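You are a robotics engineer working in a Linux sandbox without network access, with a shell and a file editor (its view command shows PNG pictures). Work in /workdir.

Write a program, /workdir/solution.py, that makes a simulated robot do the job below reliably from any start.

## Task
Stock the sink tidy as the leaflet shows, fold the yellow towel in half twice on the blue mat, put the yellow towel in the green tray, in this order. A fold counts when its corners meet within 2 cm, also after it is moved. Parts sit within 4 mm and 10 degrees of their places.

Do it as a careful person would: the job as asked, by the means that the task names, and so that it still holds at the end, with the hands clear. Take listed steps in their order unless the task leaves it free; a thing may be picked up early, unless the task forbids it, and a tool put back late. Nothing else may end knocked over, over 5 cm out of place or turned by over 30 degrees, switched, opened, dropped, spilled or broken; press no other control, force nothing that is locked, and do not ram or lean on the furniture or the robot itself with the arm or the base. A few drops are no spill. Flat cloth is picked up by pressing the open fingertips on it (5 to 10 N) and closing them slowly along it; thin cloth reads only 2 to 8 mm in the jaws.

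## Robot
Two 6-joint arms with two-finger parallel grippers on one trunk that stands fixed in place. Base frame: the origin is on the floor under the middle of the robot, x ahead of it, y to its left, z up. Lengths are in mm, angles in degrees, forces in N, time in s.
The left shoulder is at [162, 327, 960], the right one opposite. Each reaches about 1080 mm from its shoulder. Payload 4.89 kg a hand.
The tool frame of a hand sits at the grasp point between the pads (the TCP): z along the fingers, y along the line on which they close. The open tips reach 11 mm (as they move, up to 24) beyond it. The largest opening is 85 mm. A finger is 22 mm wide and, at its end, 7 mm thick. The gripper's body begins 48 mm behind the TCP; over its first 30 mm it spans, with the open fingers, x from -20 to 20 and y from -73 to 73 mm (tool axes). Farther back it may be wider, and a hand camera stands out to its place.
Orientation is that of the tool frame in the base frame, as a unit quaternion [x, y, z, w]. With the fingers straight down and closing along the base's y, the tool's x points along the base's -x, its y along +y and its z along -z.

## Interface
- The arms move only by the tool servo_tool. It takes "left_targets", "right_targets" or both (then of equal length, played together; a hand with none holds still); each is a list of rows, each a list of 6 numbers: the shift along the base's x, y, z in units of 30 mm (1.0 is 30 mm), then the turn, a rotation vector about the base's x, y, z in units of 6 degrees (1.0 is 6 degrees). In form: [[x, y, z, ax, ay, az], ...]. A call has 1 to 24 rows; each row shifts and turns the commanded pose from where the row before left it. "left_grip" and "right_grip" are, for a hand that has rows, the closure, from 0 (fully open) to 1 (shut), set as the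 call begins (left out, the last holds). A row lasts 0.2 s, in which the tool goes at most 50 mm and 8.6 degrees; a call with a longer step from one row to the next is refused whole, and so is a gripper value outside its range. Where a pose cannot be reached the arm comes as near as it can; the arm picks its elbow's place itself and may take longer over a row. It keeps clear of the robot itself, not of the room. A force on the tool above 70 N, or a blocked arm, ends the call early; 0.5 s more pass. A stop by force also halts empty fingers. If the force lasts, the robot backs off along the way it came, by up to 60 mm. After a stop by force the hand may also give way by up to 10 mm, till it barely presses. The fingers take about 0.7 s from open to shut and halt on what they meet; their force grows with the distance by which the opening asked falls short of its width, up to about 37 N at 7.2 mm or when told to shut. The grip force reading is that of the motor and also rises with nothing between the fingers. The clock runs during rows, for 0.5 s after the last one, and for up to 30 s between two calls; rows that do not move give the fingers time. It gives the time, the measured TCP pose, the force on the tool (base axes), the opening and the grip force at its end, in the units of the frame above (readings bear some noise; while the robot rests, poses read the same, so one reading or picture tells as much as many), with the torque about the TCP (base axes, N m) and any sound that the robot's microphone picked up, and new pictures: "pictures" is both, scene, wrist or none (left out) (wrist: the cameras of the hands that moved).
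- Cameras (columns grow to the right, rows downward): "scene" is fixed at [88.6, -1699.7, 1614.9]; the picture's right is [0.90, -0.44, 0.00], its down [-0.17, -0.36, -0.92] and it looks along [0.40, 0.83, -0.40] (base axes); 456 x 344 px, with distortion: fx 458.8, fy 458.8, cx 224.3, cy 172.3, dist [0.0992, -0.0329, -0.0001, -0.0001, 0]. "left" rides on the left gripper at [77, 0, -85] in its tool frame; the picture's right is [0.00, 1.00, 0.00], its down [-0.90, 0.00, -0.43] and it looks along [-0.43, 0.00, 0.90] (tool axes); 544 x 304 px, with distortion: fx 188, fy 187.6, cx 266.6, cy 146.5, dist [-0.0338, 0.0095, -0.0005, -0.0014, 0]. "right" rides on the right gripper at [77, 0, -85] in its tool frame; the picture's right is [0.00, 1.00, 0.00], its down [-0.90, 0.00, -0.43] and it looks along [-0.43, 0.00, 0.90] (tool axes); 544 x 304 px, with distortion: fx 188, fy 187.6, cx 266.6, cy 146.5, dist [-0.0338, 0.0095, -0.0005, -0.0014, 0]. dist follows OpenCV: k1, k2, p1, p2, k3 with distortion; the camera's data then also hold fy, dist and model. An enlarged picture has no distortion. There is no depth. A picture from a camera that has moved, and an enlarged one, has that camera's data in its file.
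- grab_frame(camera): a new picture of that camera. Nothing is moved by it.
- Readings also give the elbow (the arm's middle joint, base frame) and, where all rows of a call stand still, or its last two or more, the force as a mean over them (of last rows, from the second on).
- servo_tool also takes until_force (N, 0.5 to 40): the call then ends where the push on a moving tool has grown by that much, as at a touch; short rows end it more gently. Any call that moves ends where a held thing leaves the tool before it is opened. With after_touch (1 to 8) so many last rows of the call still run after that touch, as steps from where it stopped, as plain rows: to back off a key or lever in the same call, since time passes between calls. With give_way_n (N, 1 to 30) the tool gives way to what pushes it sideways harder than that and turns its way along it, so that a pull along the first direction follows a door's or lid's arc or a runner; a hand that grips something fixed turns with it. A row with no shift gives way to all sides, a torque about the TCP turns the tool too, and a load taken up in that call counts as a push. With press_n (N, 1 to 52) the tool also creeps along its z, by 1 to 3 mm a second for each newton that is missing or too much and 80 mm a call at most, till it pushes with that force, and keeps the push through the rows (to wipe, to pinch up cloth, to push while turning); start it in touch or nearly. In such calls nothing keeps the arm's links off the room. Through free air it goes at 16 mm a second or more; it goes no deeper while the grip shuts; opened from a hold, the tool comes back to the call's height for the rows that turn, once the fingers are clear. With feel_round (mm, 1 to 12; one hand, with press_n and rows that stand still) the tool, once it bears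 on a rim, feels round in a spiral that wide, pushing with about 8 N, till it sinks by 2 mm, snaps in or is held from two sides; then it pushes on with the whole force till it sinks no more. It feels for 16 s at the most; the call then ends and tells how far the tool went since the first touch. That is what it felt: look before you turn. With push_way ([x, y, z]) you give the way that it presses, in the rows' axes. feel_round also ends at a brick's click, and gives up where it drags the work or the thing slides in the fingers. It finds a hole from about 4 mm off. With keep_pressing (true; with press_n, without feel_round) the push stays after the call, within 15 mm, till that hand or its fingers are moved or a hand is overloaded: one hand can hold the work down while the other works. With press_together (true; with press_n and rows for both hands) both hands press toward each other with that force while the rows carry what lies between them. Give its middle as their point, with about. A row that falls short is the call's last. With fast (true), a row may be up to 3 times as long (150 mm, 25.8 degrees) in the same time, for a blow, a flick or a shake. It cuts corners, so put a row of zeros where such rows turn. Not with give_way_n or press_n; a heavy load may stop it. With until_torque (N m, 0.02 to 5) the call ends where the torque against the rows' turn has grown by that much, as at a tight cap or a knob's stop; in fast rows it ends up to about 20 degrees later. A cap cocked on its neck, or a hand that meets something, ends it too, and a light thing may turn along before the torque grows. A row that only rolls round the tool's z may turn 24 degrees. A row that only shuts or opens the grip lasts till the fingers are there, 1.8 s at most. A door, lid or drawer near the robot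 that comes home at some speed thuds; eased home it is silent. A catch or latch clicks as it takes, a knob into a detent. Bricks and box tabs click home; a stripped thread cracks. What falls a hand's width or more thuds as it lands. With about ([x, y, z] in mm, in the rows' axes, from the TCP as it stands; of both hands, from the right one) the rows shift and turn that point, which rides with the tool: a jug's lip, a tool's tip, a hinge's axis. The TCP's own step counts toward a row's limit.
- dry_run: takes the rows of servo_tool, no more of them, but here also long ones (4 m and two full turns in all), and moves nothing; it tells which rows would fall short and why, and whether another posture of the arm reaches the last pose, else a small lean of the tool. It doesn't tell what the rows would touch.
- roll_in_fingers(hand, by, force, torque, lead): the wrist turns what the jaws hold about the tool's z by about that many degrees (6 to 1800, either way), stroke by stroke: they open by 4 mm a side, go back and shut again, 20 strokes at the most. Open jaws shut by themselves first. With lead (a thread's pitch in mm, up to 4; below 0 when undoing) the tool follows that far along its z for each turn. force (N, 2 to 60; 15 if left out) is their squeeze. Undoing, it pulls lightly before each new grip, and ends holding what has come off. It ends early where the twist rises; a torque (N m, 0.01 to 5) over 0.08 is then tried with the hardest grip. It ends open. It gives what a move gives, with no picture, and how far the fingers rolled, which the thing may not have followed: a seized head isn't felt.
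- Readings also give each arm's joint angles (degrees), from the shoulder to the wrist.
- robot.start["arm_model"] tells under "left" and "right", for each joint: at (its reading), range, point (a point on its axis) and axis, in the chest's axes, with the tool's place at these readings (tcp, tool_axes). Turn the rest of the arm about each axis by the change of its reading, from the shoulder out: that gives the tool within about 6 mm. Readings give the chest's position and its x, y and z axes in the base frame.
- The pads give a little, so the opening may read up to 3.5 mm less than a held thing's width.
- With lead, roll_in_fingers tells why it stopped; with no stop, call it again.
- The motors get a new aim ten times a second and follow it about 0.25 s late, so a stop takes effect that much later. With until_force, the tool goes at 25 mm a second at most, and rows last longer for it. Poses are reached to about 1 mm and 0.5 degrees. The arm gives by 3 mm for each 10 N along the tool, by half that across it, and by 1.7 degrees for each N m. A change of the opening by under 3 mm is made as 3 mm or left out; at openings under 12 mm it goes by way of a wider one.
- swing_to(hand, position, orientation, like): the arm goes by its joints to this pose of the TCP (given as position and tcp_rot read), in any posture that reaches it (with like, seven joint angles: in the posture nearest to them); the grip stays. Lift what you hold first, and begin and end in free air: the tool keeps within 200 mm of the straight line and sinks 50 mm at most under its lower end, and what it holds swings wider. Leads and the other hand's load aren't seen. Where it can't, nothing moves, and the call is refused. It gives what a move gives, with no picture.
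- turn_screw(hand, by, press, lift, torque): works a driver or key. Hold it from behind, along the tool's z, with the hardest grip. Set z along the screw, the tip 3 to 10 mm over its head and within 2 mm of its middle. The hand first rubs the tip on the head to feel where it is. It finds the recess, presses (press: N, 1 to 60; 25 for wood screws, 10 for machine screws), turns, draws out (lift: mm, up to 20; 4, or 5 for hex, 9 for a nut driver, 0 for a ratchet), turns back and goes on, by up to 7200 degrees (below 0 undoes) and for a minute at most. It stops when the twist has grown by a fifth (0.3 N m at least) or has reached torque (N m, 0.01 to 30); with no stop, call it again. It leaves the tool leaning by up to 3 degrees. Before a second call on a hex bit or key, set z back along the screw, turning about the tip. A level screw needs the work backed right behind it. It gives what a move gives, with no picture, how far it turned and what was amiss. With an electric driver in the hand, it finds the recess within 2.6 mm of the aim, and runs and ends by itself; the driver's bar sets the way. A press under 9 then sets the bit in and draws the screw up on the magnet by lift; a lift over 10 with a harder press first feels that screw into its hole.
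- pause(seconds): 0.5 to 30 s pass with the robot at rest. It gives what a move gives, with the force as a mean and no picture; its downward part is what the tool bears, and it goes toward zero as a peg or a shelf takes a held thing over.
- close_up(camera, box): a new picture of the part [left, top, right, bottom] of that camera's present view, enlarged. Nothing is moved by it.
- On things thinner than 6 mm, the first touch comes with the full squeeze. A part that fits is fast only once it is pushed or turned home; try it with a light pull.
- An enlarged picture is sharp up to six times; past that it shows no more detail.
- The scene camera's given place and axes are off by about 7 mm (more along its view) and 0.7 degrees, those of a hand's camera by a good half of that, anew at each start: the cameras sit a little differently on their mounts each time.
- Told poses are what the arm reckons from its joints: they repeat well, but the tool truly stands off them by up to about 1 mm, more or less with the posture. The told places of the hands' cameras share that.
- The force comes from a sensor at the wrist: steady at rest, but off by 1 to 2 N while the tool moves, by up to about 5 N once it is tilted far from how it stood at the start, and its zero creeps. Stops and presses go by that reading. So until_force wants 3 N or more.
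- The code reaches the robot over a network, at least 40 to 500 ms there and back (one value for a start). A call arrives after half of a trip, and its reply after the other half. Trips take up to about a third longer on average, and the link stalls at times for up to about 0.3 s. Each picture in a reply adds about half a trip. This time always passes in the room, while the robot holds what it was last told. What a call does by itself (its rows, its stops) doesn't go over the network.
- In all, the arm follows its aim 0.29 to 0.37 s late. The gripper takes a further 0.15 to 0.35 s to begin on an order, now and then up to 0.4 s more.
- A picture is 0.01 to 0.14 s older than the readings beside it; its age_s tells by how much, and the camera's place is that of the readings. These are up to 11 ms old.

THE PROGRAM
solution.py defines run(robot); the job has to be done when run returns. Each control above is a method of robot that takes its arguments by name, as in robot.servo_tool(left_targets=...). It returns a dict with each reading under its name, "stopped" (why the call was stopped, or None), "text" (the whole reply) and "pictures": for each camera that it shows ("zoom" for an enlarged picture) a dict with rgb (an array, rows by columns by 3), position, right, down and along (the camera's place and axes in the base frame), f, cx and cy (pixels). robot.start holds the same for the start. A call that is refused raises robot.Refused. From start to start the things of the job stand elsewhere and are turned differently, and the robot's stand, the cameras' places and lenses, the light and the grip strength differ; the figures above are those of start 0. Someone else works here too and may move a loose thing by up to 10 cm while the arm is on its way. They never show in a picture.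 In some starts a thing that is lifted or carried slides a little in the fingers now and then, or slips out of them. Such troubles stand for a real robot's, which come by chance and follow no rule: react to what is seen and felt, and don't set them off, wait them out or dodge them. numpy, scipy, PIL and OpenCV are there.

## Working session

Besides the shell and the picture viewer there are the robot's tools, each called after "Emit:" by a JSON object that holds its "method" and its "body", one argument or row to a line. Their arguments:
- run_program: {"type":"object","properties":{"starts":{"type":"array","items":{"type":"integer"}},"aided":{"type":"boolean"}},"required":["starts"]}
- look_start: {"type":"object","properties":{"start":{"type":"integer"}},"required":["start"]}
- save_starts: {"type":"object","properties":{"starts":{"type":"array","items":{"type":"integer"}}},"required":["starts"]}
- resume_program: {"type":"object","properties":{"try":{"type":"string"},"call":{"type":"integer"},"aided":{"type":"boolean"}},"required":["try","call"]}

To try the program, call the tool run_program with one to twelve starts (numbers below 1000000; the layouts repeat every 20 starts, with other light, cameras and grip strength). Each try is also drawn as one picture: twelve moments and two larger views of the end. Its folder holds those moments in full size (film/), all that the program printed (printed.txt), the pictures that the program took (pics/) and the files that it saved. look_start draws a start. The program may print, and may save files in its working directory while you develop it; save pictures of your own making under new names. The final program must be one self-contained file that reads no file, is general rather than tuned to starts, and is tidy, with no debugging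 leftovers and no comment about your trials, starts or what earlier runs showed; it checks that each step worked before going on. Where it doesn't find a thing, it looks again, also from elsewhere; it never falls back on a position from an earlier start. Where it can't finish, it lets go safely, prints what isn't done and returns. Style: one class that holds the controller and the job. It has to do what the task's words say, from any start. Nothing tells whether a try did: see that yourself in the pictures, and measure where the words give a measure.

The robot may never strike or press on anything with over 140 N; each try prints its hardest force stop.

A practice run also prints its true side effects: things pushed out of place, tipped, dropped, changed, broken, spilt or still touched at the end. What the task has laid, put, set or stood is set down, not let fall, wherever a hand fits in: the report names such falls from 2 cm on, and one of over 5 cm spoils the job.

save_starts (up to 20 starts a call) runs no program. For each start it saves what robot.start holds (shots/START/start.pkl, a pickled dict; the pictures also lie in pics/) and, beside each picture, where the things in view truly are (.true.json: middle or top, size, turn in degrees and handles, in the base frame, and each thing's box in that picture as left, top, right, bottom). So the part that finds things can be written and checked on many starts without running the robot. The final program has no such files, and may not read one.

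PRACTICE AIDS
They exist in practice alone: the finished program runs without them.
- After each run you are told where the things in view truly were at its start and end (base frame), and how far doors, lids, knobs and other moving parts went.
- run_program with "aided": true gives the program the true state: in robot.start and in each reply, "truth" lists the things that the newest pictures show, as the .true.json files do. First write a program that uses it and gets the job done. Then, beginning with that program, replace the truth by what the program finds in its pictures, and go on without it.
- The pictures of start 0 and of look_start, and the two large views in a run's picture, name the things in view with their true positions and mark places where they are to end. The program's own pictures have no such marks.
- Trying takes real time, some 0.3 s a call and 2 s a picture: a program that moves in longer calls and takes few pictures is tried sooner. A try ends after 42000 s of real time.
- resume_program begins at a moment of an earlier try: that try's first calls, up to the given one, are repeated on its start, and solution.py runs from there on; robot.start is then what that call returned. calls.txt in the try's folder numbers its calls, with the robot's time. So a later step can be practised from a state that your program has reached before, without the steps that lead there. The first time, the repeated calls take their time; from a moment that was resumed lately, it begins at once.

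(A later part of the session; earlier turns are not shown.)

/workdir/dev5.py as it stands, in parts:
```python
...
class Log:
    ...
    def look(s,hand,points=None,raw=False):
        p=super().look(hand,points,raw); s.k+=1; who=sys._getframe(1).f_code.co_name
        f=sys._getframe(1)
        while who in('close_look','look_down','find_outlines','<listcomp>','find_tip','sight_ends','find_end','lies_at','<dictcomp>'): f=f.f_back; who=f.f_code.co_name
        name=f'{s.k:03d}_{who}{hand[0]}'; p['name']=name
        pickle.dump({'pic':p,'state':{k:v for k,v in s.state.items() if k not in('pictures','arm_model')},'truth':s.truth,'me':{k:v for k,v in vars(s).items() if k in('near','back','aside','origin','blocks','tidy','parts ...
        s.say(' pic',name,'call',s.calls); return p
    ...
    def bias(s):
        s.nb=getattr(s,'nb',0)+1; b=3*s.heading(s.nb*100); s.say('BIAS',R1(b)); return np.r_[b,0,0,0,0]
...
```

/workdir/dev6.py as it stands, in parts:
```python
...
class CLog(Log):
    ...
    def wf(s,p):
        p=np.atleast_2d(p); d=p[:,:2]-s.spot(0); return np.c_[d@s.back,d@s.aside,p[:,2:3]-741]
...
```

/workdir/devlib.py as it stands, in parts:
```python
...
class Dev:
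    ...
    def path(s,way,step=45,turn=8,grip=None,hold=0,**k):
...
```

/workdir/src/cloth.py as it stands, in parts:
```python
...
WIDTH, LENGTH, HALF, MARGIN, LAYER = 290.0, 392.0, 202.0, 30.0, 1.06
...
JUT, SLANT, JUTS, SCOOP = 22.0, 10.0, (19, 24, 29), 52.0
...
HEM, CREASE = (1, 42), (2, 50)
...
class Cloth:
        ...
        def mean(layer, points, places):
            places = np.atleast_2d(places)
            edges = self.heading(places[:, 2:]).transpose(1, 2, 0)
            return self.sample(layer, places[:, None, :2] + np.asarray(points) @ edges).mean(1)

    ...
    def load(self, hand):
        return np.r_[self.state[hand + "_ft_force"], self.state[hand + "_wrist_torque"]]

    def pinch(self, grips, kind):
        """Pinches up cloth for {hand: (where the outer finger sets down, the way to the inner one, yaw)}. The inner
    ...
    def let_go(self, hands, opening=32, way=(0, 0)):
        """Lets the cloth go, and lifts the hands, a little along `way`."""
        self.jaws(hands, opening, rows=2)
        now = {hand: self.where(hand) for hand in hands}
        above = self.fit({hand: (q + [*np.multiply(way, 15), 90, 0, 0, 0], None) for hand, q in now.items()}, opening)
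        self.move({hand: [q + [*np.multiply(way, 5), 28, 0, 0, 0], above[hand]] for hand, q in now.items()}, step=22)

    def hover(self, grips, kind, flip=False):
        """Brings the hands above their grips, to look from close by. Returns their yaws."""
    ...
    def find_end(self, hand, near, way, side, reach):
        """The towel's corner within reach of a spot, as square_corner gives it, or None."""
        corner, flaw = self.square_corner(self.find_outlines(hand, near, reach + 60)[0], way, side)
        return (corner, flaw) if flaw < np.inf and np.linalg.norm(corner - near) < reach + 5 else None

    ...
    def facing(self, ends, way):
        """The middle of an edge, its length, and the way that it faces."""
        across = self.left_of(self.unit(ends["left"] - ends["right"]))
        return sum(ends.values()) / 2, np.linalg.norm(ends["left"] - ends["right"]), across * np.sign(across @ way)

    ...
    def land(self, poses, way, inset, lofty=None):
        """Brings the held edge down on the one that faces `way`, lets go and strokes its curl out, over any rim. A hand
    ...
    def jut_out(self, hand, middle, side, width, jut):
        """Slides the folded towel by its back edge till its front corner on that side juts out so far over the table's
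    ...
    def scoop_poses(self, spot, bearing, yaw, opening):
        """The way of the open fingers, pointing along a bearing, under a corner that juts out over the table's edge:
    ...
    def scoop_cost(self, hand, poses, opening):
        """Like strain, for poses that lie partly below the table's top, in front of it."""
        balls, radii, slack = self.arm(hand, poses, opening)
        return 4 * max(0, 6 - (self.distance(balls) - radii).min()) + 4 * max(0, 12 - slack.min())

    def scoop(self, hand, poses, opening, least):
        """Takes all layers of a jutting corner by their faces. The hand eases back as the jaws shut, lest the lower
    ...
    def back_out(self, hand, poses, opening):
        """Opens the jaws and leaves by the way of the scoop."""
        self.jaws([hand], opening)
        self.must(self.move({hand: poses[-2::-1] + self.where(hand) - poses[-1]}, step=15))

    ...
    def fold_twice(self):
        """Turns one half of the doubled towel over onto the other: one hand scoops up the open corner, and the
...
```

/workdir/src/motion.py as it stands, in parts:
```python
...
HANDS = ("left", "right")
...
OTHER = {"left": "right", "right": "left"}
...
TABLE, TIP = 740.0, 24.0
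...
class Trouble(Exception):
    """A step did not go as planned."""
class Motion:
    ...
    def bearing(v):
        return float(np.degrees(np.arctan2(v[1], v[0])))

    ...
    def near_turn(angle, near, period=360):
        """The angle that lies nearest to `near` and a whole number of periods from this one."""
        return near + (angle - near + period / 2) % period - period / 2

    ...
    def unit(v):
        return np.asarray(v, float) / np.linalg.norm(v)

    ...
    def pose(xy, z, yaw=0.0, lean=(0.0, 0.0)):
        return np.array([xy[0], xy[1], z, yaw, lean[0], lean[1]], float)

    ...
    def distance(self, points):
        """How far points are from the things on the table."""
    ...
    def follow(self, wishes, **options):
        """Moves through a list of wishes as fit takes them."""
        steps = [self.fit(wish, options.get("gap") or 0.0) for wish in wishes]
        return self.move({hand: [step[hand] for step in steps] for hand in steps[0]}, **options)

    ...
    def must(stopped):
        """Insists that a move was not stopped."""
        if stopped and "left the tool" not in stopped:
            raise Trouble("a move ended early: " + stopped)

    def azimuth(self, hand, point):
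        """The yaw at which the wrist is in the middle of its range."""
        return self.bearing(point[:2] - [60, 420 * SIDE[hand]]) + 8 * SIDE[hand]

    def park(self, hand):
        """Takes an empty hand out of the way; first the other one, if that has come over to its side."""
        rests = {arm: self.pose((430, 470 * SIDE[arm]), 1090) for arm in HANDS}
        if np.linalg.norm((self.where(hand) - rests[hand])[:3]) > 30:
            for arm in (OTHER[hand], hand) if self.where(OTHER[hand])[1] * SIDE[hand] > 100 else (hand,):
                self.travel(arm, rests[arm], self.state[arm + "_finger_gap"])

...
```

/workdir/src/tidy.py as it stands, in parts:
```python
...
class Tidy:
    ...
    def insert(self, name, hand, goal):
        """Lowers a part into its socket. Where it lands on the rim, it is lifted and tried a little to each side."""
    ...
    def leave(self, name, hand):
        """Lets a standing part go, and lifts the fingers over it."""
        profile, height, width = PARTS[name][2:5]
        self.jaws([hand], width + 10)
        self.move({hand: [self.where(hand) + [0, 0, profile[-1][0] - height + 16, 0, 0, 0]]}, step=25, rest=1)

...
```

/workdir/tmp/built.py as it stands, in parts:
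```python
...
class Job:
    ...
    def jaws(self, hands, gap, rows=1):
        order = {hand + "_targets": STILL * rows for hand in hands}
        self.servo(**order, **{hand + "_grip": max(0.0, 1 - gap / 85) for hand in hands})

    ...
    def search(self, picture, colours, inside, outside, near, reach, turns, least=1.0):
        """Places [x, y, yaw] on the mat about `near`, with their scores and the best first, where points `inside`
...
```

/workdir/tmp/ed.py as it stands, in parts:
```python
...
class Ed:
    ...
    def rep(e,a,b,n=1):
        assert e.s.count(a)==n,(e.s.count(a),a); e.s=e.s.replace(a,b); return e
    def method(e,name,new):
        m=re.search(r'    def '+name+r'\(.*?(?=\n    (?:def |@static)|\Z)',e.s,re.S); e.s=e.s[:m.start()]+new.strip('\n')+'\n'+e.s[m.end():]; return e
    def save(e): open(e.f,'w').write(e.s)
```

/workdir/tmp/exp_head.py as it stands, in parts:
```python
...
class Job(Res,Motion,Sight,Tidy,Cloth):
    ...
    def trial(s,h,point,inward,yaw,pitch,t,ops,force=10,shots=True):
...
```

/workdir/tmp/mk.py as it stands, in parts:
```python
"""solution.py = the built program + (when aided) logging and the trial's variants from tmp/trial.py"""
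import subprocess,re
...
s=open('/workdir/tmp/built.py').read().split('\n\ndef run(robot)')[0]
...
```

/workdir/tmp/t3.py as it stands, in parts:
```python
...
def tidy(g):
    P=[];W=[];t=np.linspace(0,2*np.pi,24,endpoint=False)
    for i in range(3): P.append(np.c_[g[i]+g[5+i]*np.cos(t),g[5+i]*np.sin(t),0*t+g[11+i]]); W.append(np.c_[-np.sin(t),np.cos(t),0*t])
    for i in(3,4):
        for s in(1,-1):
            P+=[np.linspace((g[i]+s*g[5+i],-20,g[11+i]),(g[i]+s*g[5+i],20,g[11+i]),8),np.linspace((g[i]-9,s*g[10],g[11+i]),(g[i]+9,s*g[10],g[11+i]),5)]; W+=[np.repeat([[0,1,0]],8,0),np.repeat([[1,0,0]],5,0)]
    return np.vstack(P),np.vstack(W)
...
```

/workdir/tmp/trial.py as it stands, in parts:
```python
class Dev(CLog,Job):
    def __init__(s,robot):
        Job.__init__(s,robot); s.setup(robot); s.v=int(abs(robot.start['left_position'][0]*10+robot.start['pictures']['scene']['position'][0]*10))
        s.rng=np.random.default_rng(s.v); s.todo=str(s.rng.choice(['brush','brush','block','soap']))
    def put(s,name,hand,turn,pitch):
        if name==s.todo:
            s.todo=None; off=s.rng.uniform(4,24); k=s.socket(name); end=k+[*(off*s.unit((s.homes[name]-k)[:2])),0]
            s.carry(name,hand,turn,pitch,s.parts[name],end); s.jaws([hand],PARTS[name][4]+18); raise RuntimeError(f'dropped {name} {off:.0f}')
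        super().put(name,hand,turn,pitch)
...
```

```bash
cd /workdir; grep -h "^END\|^QUAD flatten\|^SHEET" runs/083_start516/log.txt | head -8 | cut -c1-180; sed -n 41,46p dev6.py | cut -c1-260; cat > tmp/bias.py <<'E'
import sys,glob,re,ast,pickle,numpy as np
def arr(l): return np.array(ast.literal_eval(re.search(r'(\[\[.*?\]\])',l)[1]),float)
R=[]
for run in sys.argv[1:]:
  for d in sorted(glob.glob(f'runs/{run}*')):
   try:
    L=open(d+'/log.txt').read().split('\n')
    k=[i for i,l in enumerate(L) if l.startswith('QUAD flatten')][-1]; q=arr(L[k])[:2,:2]; c=arr(L[k-1]); err=np.mean([p-c[np.argmin(np.linalg.norm(c[:,:2]-p,axis=1)),:2] for p in q],0)
    i=[i for i,l in enumerate(L) if l.startswith('SHOT scoop')][0]; B=arr([l for l in L[:i] if l.startswith('SHEET')][-1]); q=arr([l for l in L[:i] if l.startswith('QUAD')][-1])
    ed=q[1,:2]-q[3,:2]; a=ed/np.linalg.norm(ed); M=np.array([a,[-a[1],a[0]]]); r=lambda v:M@np.asarray(v,float)[:2]
    E=[l for l in L[i:] if l.startswith('END fold_twice')][0]; cl=np.array(ast.literal_eval(re.search(r'\((\[.*?\])',E)[1]),float)
    k=[j for j,l in enumerate(L) if l.startswith('PEEK landed')][0]; F=arr(L[k]); T={int(a):ast.literal_eval(v) for a,v in re.findall(r"'\w', (\d), (\[.*?\])",L[i])}
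    mv=[ast.literal_eval(re.search(r"(\{.*?\})",l)[1]) for l in L[i:k] if 'mv follow' in l][-2]; h=re.search(r"\('(\w)'",L[i])[1]
    D=pickle.load(open(sorted(glob.glob(d+'/*fold_twice*.pkl'))[0],'rb'))['me']; o=D['origin']+D['lane']*D['aside']; wf=lambda p:np.array([(p[:2]-o)@D['back'],(p[:2]-o)@D['aside']])
    H=wf(np.array(mv[h],float))
    row=np.r_[err,r(q[2]-B[0])[1],r(q[3]-B[1])[1],B[2,2],r(q[0,:2]-cl),T[0][2],r(H-q[3,:2])[1],r(F[0]-F[1])[1],np.linalg.norm(q[0,:2]-q[1,:2])]
    print(d[5:8],d[-3:],h,'flat',*np.round(row[:2]),'| near b',round(row[2]),'far b',round(row[3]),'loft',row[4],'| above-close',*np.round(row[5:7]),'| depth',row[7],'off',round(row[8]),'c0b',round(row[9]),'W',round(row[10])); R.append(row)
   except Exception as e: print(d,repr(e)[:60])
R=np.array(R); np.set_printoptions(linewidth=200,suppress=True); print(np.round(R.mean(0),1)); print(np.round(R.std(0),1)); print(np.round(np.corrcoef(R.T),2)); np.save('tmp/bias.npy',R)
E
python3 tmp/bias.py 075 076 083
```

```text
SHEET spread_out [[165, 20, 2], [329, 31, 1], [293, -58, 26], [122, -136, 0]] 0.25 d12,d03 99 162 spread 265 t 183.1 call 108
SHEET find_quad [[88, 143, 0], [93, -145, 2], [258, -163, 0], [240, 125, 12]] 0.59 d12,d03 166 154 spread 351 t 238.4 call 135
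QUAD flatten [[249, 130, 8], [260, -162, 3], [-3, 119, 13], [6, -152, 6]]
END take_edge l ([246, 131], 9) [(3, [-6, -6, 12])]
END take_edge r ([259, -162], 2) [(2, [0, -1, 0])]
SHEET find_quad [[-41, 147, -1], [17, -142, 5], [25, -144, 20], [-41, 130, 0]] 0.52 d12,d03 17 17 spread 299 t 301.2 call 167
END fold_twice r ([156, 191], 2) []
SHEET find_quad [[30, -163, 7], [22, -150, 0], [24, -155, 1], [29, -168, 7]] 0.27 d12,d03 5 5 spread 21 t 356.8 call 194
    def find_end(s,hand,near,way,side,reach):
        r=super().find_end(hand,near,way,side,reach); c=s.corners(); f=sys._getframe(1)
        while f.f_code.co_name in('sight_ends','<dictcomp>'): f=f.f_back
        p=near if r is None else r[0]
        s.say('END',f.f_code.co_name,hand[0],r is not None and (I(s.wf(p)[0]),round(r[1])),c is not None and [(i,I(s.wf(c[i])[0]-[*s.wf(p)[0],0])) for i in range(4) if np.linalg.norm(c[i,:2]-p)<60 and c[i,2]<775]); return r

runs/075_start460 IndexError('list index out of range')
075 461 l flat 4.0 6.0 | near b 2 far b 1 loft 13.0 | above-close 0.0 1.0 | depth -21.0 off 25 c0b -3 W 299
075 463 r flat 1.0 4.0 | near b -1 far b -7 loft 19.0 | above-close -6.0 -1.0 | depth -24.0 off 24 c0b -2 W 299
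075 470 l flat 2.0 3.0 | near b -2 far b -6 loft 11.0 | above-close -1.0 0.0 | depth -26.0 off 25 c0b -7 W 299
075 471 l flat 3.0 1.0 | near b -5 far b -6 loft 10.0 | above-close -1.0 -3.0 | depth -29.0 off 24 c0b -5 W 296
075 472 l flat 4.0 -1.0 | near b -2 far b -6 loft 4.0 | above-close -1.0 -2.0 | depth -26.0 off 24 c0b -14 W 301
075 473 l flat 6.0 6.0 | near b 5 far b 4 loft 14.0 | above-close 4.0 5.0 | depth -18.0 off 24 c0b 4 W 301
075 474 l flat 2.0 6.0 | near b 2 far b 1 loft 8.0 | above-close 1.0 3.0 | depth -20.0 off 24 c0b 2 W 296
075 475 l flat 6.0 1.0 | near b -1 far b -1 loft 3.0 | above-close -5.0 -0.0 | depth -20.0 off 25 c0b 2 W 296
075 476 l flat 2.0 6.0 | near b 2 far b 1 loft 4.0 | above-close -1.0 2.0 | depth -20.0 off 25 c0b 1 W 297
075 477 l flat 4.0 4.0 | near b 0 far b -3 loft 13.0 | above-close -1.0 0.0 | depth -22.0 off 25 c0b -7 W 299
075 478 r flat 2.0 6.0 | near b -2 far b -7 loft 15.0 | above-close 1.0 -2.0 | depth -26.0 off 25 c0b -9 W 300
076 460 l flat 6.0 2.0 | near b 0 far b -2 loft 11.0 | above-close 4.0 -1.0 | depth -22.0 off 22 c0b -8 W 299
076 471 l flat 3.0 1.0 | near b -5 far b -7 loft 7.0 | above-close 0.0 -3.0 | depth -27.0 off 23 c0b -6 W 297
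076 472 l flat 6.0 1.0 | near b -2 far b -9 loft 9.0 | above-close -2.0 -3.0 | depth -27.0 off 23 c0b -16 W 300
076 475 l flat 0.0 0.0 | near b -1 far b -7 loft 4.0 | above-close -5.0 -0.0 | depth -23.0 off 23 c0b -13 W 301
runs/076_start482 IndexError('list index out of range')
076 484 l flat 3.0 0.0 | near b -1 far b -4 loft 17.0 | above-close -4.0 -1.0 | depth -26.0 off 23 c0b -11 W 299
076 485 l flat 4.0 1.0 | near b -1 far b -3 loft 20.0 | above-close 0.0 0.0 | depth -26.0 off 23 c0b -12 W 300
076 486 r flat 2.0 8.0 | near b -1 far b -4 loft 7.0 | above-close 1.0 -0.0 | depth -22.0 off 23 c0b -3 W 299
076 487 l flat 4.0 4.0 | near b 1 far b -1 loft 9.0 | above-close 1.0 1.0 | depth -20.0 off 23 c0b -3 W 299
076 488 l flat 5.0 4.0 | near b 0 far b -2 loft 12.0 | above-close 2.0 -1.0 | depth -21.0 off 23 c0b -8 W 300
076 489 l flat 7.0 2.0 | near b -4 far b -5 loft 8.0 | above-close 2.0 -2.0 | depth -28.0 off 23 c0b -13 W 298
076 499 l flat 6.0 3.0 | near b 2 far b -2 loft 6.0 | above-close 2.0 -0.0 | depth -21.0 off 23 c0b -6 W 298
083 512 l flat 4.0 4.0 | near b 4 far b 0 loft 8.0 | above-close 0.0 2.0 | depth -16.0 off 24 c0b 6 W 298
083 513 l flat 4.0 4.0 | near b 6 far b 0 loft 5.0 | above-close 0.0 3.0 | depth -14.0 off 24 c0b 6 W 302
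083 514 l flat 4.0 4.0 | near b -1 far b -3 loft 10.0 | above-close 1.0 1.0 | depth -19.0 off 24 c0b -3 W 298
083 515 l flat 6.0 2.0 | near b -2 far b -6 loft 12.0 | above-close 1.0 -3.0 | depth -22.0 off 25 c0b -10 W 298
083 516 l flat 6.0 3.0 | near b -3 far b -9 loft 20.0 | above-close 0.0 -3.0 | depth -23.0 off 24 c0b -14 W 301
083 517 l flat 4.0 2.0 | near b 1 far b -3 loft 13.0 | above-close -1.0 -1.0 | depth -23.0 off 23 c0b -7 W 299
083 518 r flat 2.0 -0.0 | near b -3 far b -4 loft 5.0 | above-close -2.0 -1.0 | depth -23.0 off 24 c0b -6 W 297
083 519 l flat 5.0 5.0 | near b -2 far b -1 loft 7.0 | above-close 1.0 1.0 | depth -21.0 off 23 c0b -2 W 298
083 522 l flat 4.0 4.0 | near b 1 far b -1 loft 10.0 | above-close 1.0 -0.0 | depth -19.0 off 24 c0b 7 W 298
083 523 r flat 4.0 6.0 | near b 1 far b -5 loft 12.0 | above-close 1.0 -2.0 | depth -22.0 off 24 c0b -9 W 298
083 527 l flat 5.0 2.0 | near b -4 far b -3 loft 7.0 | above-close 2.0 -2.0 | depth -23.0 off 24 c0b -4 W 298
083 529 l flat 4.0 6.0 | near b 3 far b 1 loft 13.0 | above-close 2.0 4.0 | depth -17.0 off 25 c0b 7 W 298
[  3.9   3.4  -0.3  -3.1  10.2  -0.1  -0.3 -22.3  23.9  -4.7 298.8]
[1.7 2.3 2.6 3.1 4.5 2.3 2.1 3.4 0.7 6.4 1.4]
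[[ 1.   -0.13 -0.03  0.08  0.1   0.54 -0.18  0.03 -0.13 -0.16  0.12]
 [-0.13  1.    0.58  0.52  0.13  0.41  0.54  0.57  0.23  0.56 -0.09]
 [-0.03  0.58  1.    0.79 -0.03  0.25  0.81  0.84  0.12  0.65  0.18]
 [ 0.08  0.52  0.79  1.   -0.17  0.39  0.85  0.76  0.16  0.8  -0.2 ]
 [ 0.1   0.13 -0.03 -0.17  1.    0.02 -0.11 -0.2  -0.06 -0.22  0.28]
 [ 0.54  0.41  0.25  0.39  0.02  1.    0.19  0.29 -0.15  0.19 -0.  ]
 [-0.18  0.54  0.81  0.85 -0.11  0.19  1.    0.74  0.26  0.74  0.04]
 [ 0.03  0.57  0.84  0.76 -0.2   0.29  0.74  1.    0.18  0.77  0.06]
 [-0.13  0.23  0.12  0.16 -0.06 -0.15  0.26  0.18  1.    0.34 -0.17]
 [-0.16  0.56  0.65  0.8  -0.22  0.19  0.74  0.77  0.34  1.   -0.34]
 [ 0.12 -0.09  0.18 -0.2   0.28 -0.    0.04  0.06 -0.17 -0.34  1.  ]]
```

```bash
cd /workdir; python3 - <<'E'
import numpy as np
R=np.load('tmp/bias.npy'); np.set_printoptions(precision=2,suppress=True)
near,far,loft,ac,depth,off,c0b=R[:,2],R[:,3],R[:,4],R[:,6],R[:,7],R[:,8],R[:,9]; new=np.arange(len(R))>=len(R)-12
def fit(y,*x,m=None):
    m=np.ones(len(y),bool) if m is None else m; A=np.c_[np.ones(len(y)),np.array(x).T][m]; k=np.linalg.lstsq(A,y[m],rcond=None)[0]; print(k,'res',round((y[m]-A@k).std(),2),'of',round(y[m].std(),2),m.sum()); return k
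print('near');fit(near,ac);print('far');fit(far,ac);print('depth');fit(depth,ac,new*1.)
print('c0b deep');k=fit(c0b-off+24,depth+23,far+2.8,m=depth<=-20)
print('c0b all');fit(c0b-off+24,depth+23,far+2.8); print('c0b|ac');fit(c0b-off+24,ac,new*1.)
E
sed -n '/def fold_twice/,/def over/p' src/cloth.py | head -5 >/dev/null; sed -n '/def over(self/,/^$/p;' src/cloth.py; sed -n '/def park/,/^$/p' src/motion.py
```

```text
near
[-0.04  1.01] res 1.52 of 2.58 34
far
[-2.79  1.26] res 1.61 of 3.06 34
depth
[-23.01   1.21   3.08] res 1.78 of 3.43 34
c0b deep
[-5.29  0.23  1.14] res 3.12 of 4.73 28
c0b all
[-4.79  0.69  1.04] res 3.34 of 6.19 34
c0b|ac
[-5.19  2.2   3.35] res 3.85 of 6.19 34
    def over(self, depth, across, height, yaw):
        """The wish, as fit takes it, for a pose over a spot of the mat."""
        return self.pose(self.spot(depth, across), TABLE + height, yaw), None

    def park(self, hand):
        """Takes an empty hand out of the way; first the other one, if that has come over to its side."""
        rests = {arm: self.pose((430, 470 * SIDE[arm]), 1090) for arm in HANDS}
        if np.linalg.norm((self.where(hand) - rests[hand])[:3]) > 30:
            for arm in (OTHER[hand], hand) if self.where(OTHER[hand])[1] * SIDE[hand] > 100 else (hand,):
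                self.travel(arm, rests[arm], self.state[arm + "_finger_gap"])
```

```bash
cd /workdir; python3 - <<'E'
import sys; sys.path.insert(0,'tmp')
from ed import Ed
e=Ed('src/cloth.py')
e.method('fold_twice','''    def fold_twice(self):
        """Turns one half of the doubled towel over onto the other: one hand scoops up the open corner, and the
        other pinches the closed one. A close look at the latter first corrects the corners seen from above."""
        def closed_grip(yaw):
            return {rear: (held[rear] + inside * way - 20 * along, way, yaw)}

        def sight():
            """The closed corner as seen from close by, and the yaw at which the hand has come over it."""
            yaw = self.hover(closed_grip(yaws[rear]), CREASE, flip=True)[rear]
            return (self.find_end(rear, held[rear], -way, along, 30) or [held[rear]])[0], yaw

        front, rear = self.near, OTHER[self.near]
        for jut in JUTS:
            corners = self.jut_out(rear, self.spot(60, 20), 1, WIDTH + 8, jut)
            held, far = ({front: corners[-1, j], rear: corners[1, j]} for j in (1, -1))
            way = self.facing(held, -self.aside)[2]
            along = self.unit(held[rear] - held[front])
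            yaws = {hand: self.near_turn(self.bearing(way) + 90, self.azimuth(hand, held[hand]), 180) for hand in HANDS}
            inside = np.clip(15 - self.distance(np.r_[held[rear] - 20 * along, TABLE]), -4, 4)
            shift = way * np.clip((sight()[0] - held[rear]) @ way, -5, 5)
            held, far = ({hand: point + shift for hand, point in ends.items()} for ends in (held, far))
            self.park(rear)
            spot = held[front] + 45 * way + 14 * along
            plans = {skew: self.scoop_poses(spot, self.bearing(way) + skew, yaws[front] + skew, 56)
                     for skew in (0, 10, 20, 30)}
            skew = min(plans, key=lambda skew: skew / 2 + self.scoop_cost(front, plans[skew], 56))
            if self.scoop(front, plans[skew], 56, 2.0):
                break
        else:
            raise Trouble("the towel's open corner was not gripped")
        for _ in range(3):
            held[rear], yaw = sight()
            if self.pinch(closed_grip(yaw), CREASE):
                break
            self.let_go([rear], way=-way)
        else:
            self.back_out(front, plans[skew], 56)
            raise Trouble("the towel's closed corner was not gripped")
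        inset, yaws = CREASE[1] - 8, {front: yaws[front] + skew, rear: yaw}
        spots = {front: spot, rear: held[rear] + (inset + 4 + inside) * way - 20 * along}
        offsets = {front: np.array([24.5, 8]), rear: np.array([inset + inside, -20])}

        def over(share, height):
            """The hands' poses at a share of their way to the mirror images of their spots at the far edge."""
            edge, out = self.unit(far[rear] - far[front]), self.facing(far, way)[2]
            turn = self.near_turn(self.bearing(out) - self.bearing(way), 0)
            return {hand: self.pose(spots[hand] + share * (far[hand] + offsets[hand] @ [-out, edge] - spots[hand]),
                                    TABLE + height, yaws[hand] + share * (turn - 2 * skew * (hand == front)))
                    for hand in HANDS}

        self.must(self.follow([{hand: (q, None) for hand, q in over(share, height).items()}
                               for share, height in ((0.06, 40), (0.27, 74), (0.57, 83), (0.8, 57))], step=22, rest=1))
        self.land({hand: q + [*way * inset, 0, 0, 0, 0] for hand, q in over(1, 0).items()}, way, inset, front)
''')
e.save()
E
sed -i "s/while f.f_code.co_name in('sight_ends','<dictcomp>')/while f.f_code.co_name in('sight_ends','<dictcomp>','sight')/" dev6.py; sed -i "s/'find_end','lies_at'/'find_end','sight','lies_at'/" dev5.py
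python3 tmp/wrap.py src/tidy.py src/cloth.py; timeout 500 python3 tmp/fake3.py 0 3 6 15:1 11 2>&1 | tail -8 | cut -c1-200; sed -n '/def fit/,/^$/p' src/motion.py; sed -n '/def put_back/,/^$/p' src/tidy.py
```

```text
0 lane [[760, -126], [760, -171]] free -3 t 204 [50, 64, 67] ([790, -529, 744, -46, 53, 22], 'way', -122, 'lean', 58, 'scoop', 12, 'low', 21)
3 lane [[673, -90], [715, -90]] free 18 t 204 [51, 93, 98] ([1089, -31, 744, 51, 9, 31], 'way', -36, 'lean', 32, 'scoop', 12, 'low', 64)
6 lane [[673, -90], [703, -90]] free 8 t 202 [17, 17, 25] ([1002, -122, 744, 13, 13, 50], 'way', -65, 'lean', 51, 'scoop', 12, 'low', 31)
15:1 lane [[760, 11], [760, -7], [760, -40]] free -20 t 288 [1, 1, 21] ([800, -322, 744, 88, 53, -23], 'way', -168, 'lean', 58, 'scoop', 12, 'low', 21)
11 lane [[760, -120], [760, -150]] free -11 t 205 [-1, -1, 16] ([714, -447, 744, -83, 56, -15], 'way', -158, 'lean', 58, 'scoop', 12, 'low', 21)
    def fit(self, wishes, gap=0.0, flip=False):
        """For {hand: (pose, way to lean)}: the best poses that also keep the arms apart."""
        (left, first), (right, second) = (self.options(hand, *wishes[hand], gap, flip) if hand in wishes else
                                          (self.where(hand)[None], np.zeros(1)) for hand in HANDS)
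        i, j = np.indices((len(left), len(right))).reshape(2, -1)
        crowding = np.maximum(0, [[10], [22]] - self.apart(left[i], right[j], gap)).sum(0)
        k = np.argmin(first[i] + second[j] + 2 * crowding)
        return {hand: q for hand, q in zip(HANDS, (left[i[k]], right[j[k]])) if hand in wishes}

    def put_back(self, name, hand, turn, pitch):
        """Stands the gripped part where it stood before."""
        self.carry(name, hand, turn, pitch, self.socket(name), self.homes[name])
        self.lower(hand, self.grip_pose(name, self.homes[name], turn, pitch, TABLE - 8))
        self.leave(name, hand)
```

```bash
cd /workdir; python3 - <<'E'
import sys; sys.path.insert(0,'tmp')
from ed import Ed
e=Ed('src/tidy.py')
e.rep("        self.jaws([hand], width + 10)\n","        self.jaws([hand], max(width, self.state[hand + \"_finger_gap\"]) + 10)\n",1)
e.save()
t=open('tmp/trial.py').read()
t=t.replace("['brush','brush','block','soap']","['brush','brush','brush','soap','none']").replace("off=s.rng.uniform(4,24)","off=s.rng.uniform(10,15) if name=='brush' else s.rng.uniform(4,7)")
open('tmp/trial.py','w').write(t)
E
python3 tmp/mk.py; cp -r src tmp/src_N12; cp -r src /tmp/cur; cp tmp/src_N11/cloth.py src/cloth.py; timeout 300 python3 tmp/fake3.py 6 15:1 11 2>&1 | tail -3 | cut -c1-90; cp tmp/src_N12/cloth.py src/cloth.py; diff -rq src tmp/src_N12
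```

```text
6 lane [[673, -90], [703, -90]] free 8 t 199 [17, 17, 25] ([1002, -122, 744, 13, 13, 50], 
15:1 lane [[760, 11], [760, -7], [760, -40]] free -20 t 283 [1, 1, 21] ([800, -322, 744, 8
11 lane [[760, -120], [760, -150]] free -11 t 200 [-1, -1, 16] ([714, -447, 744, -83, 56, 
```

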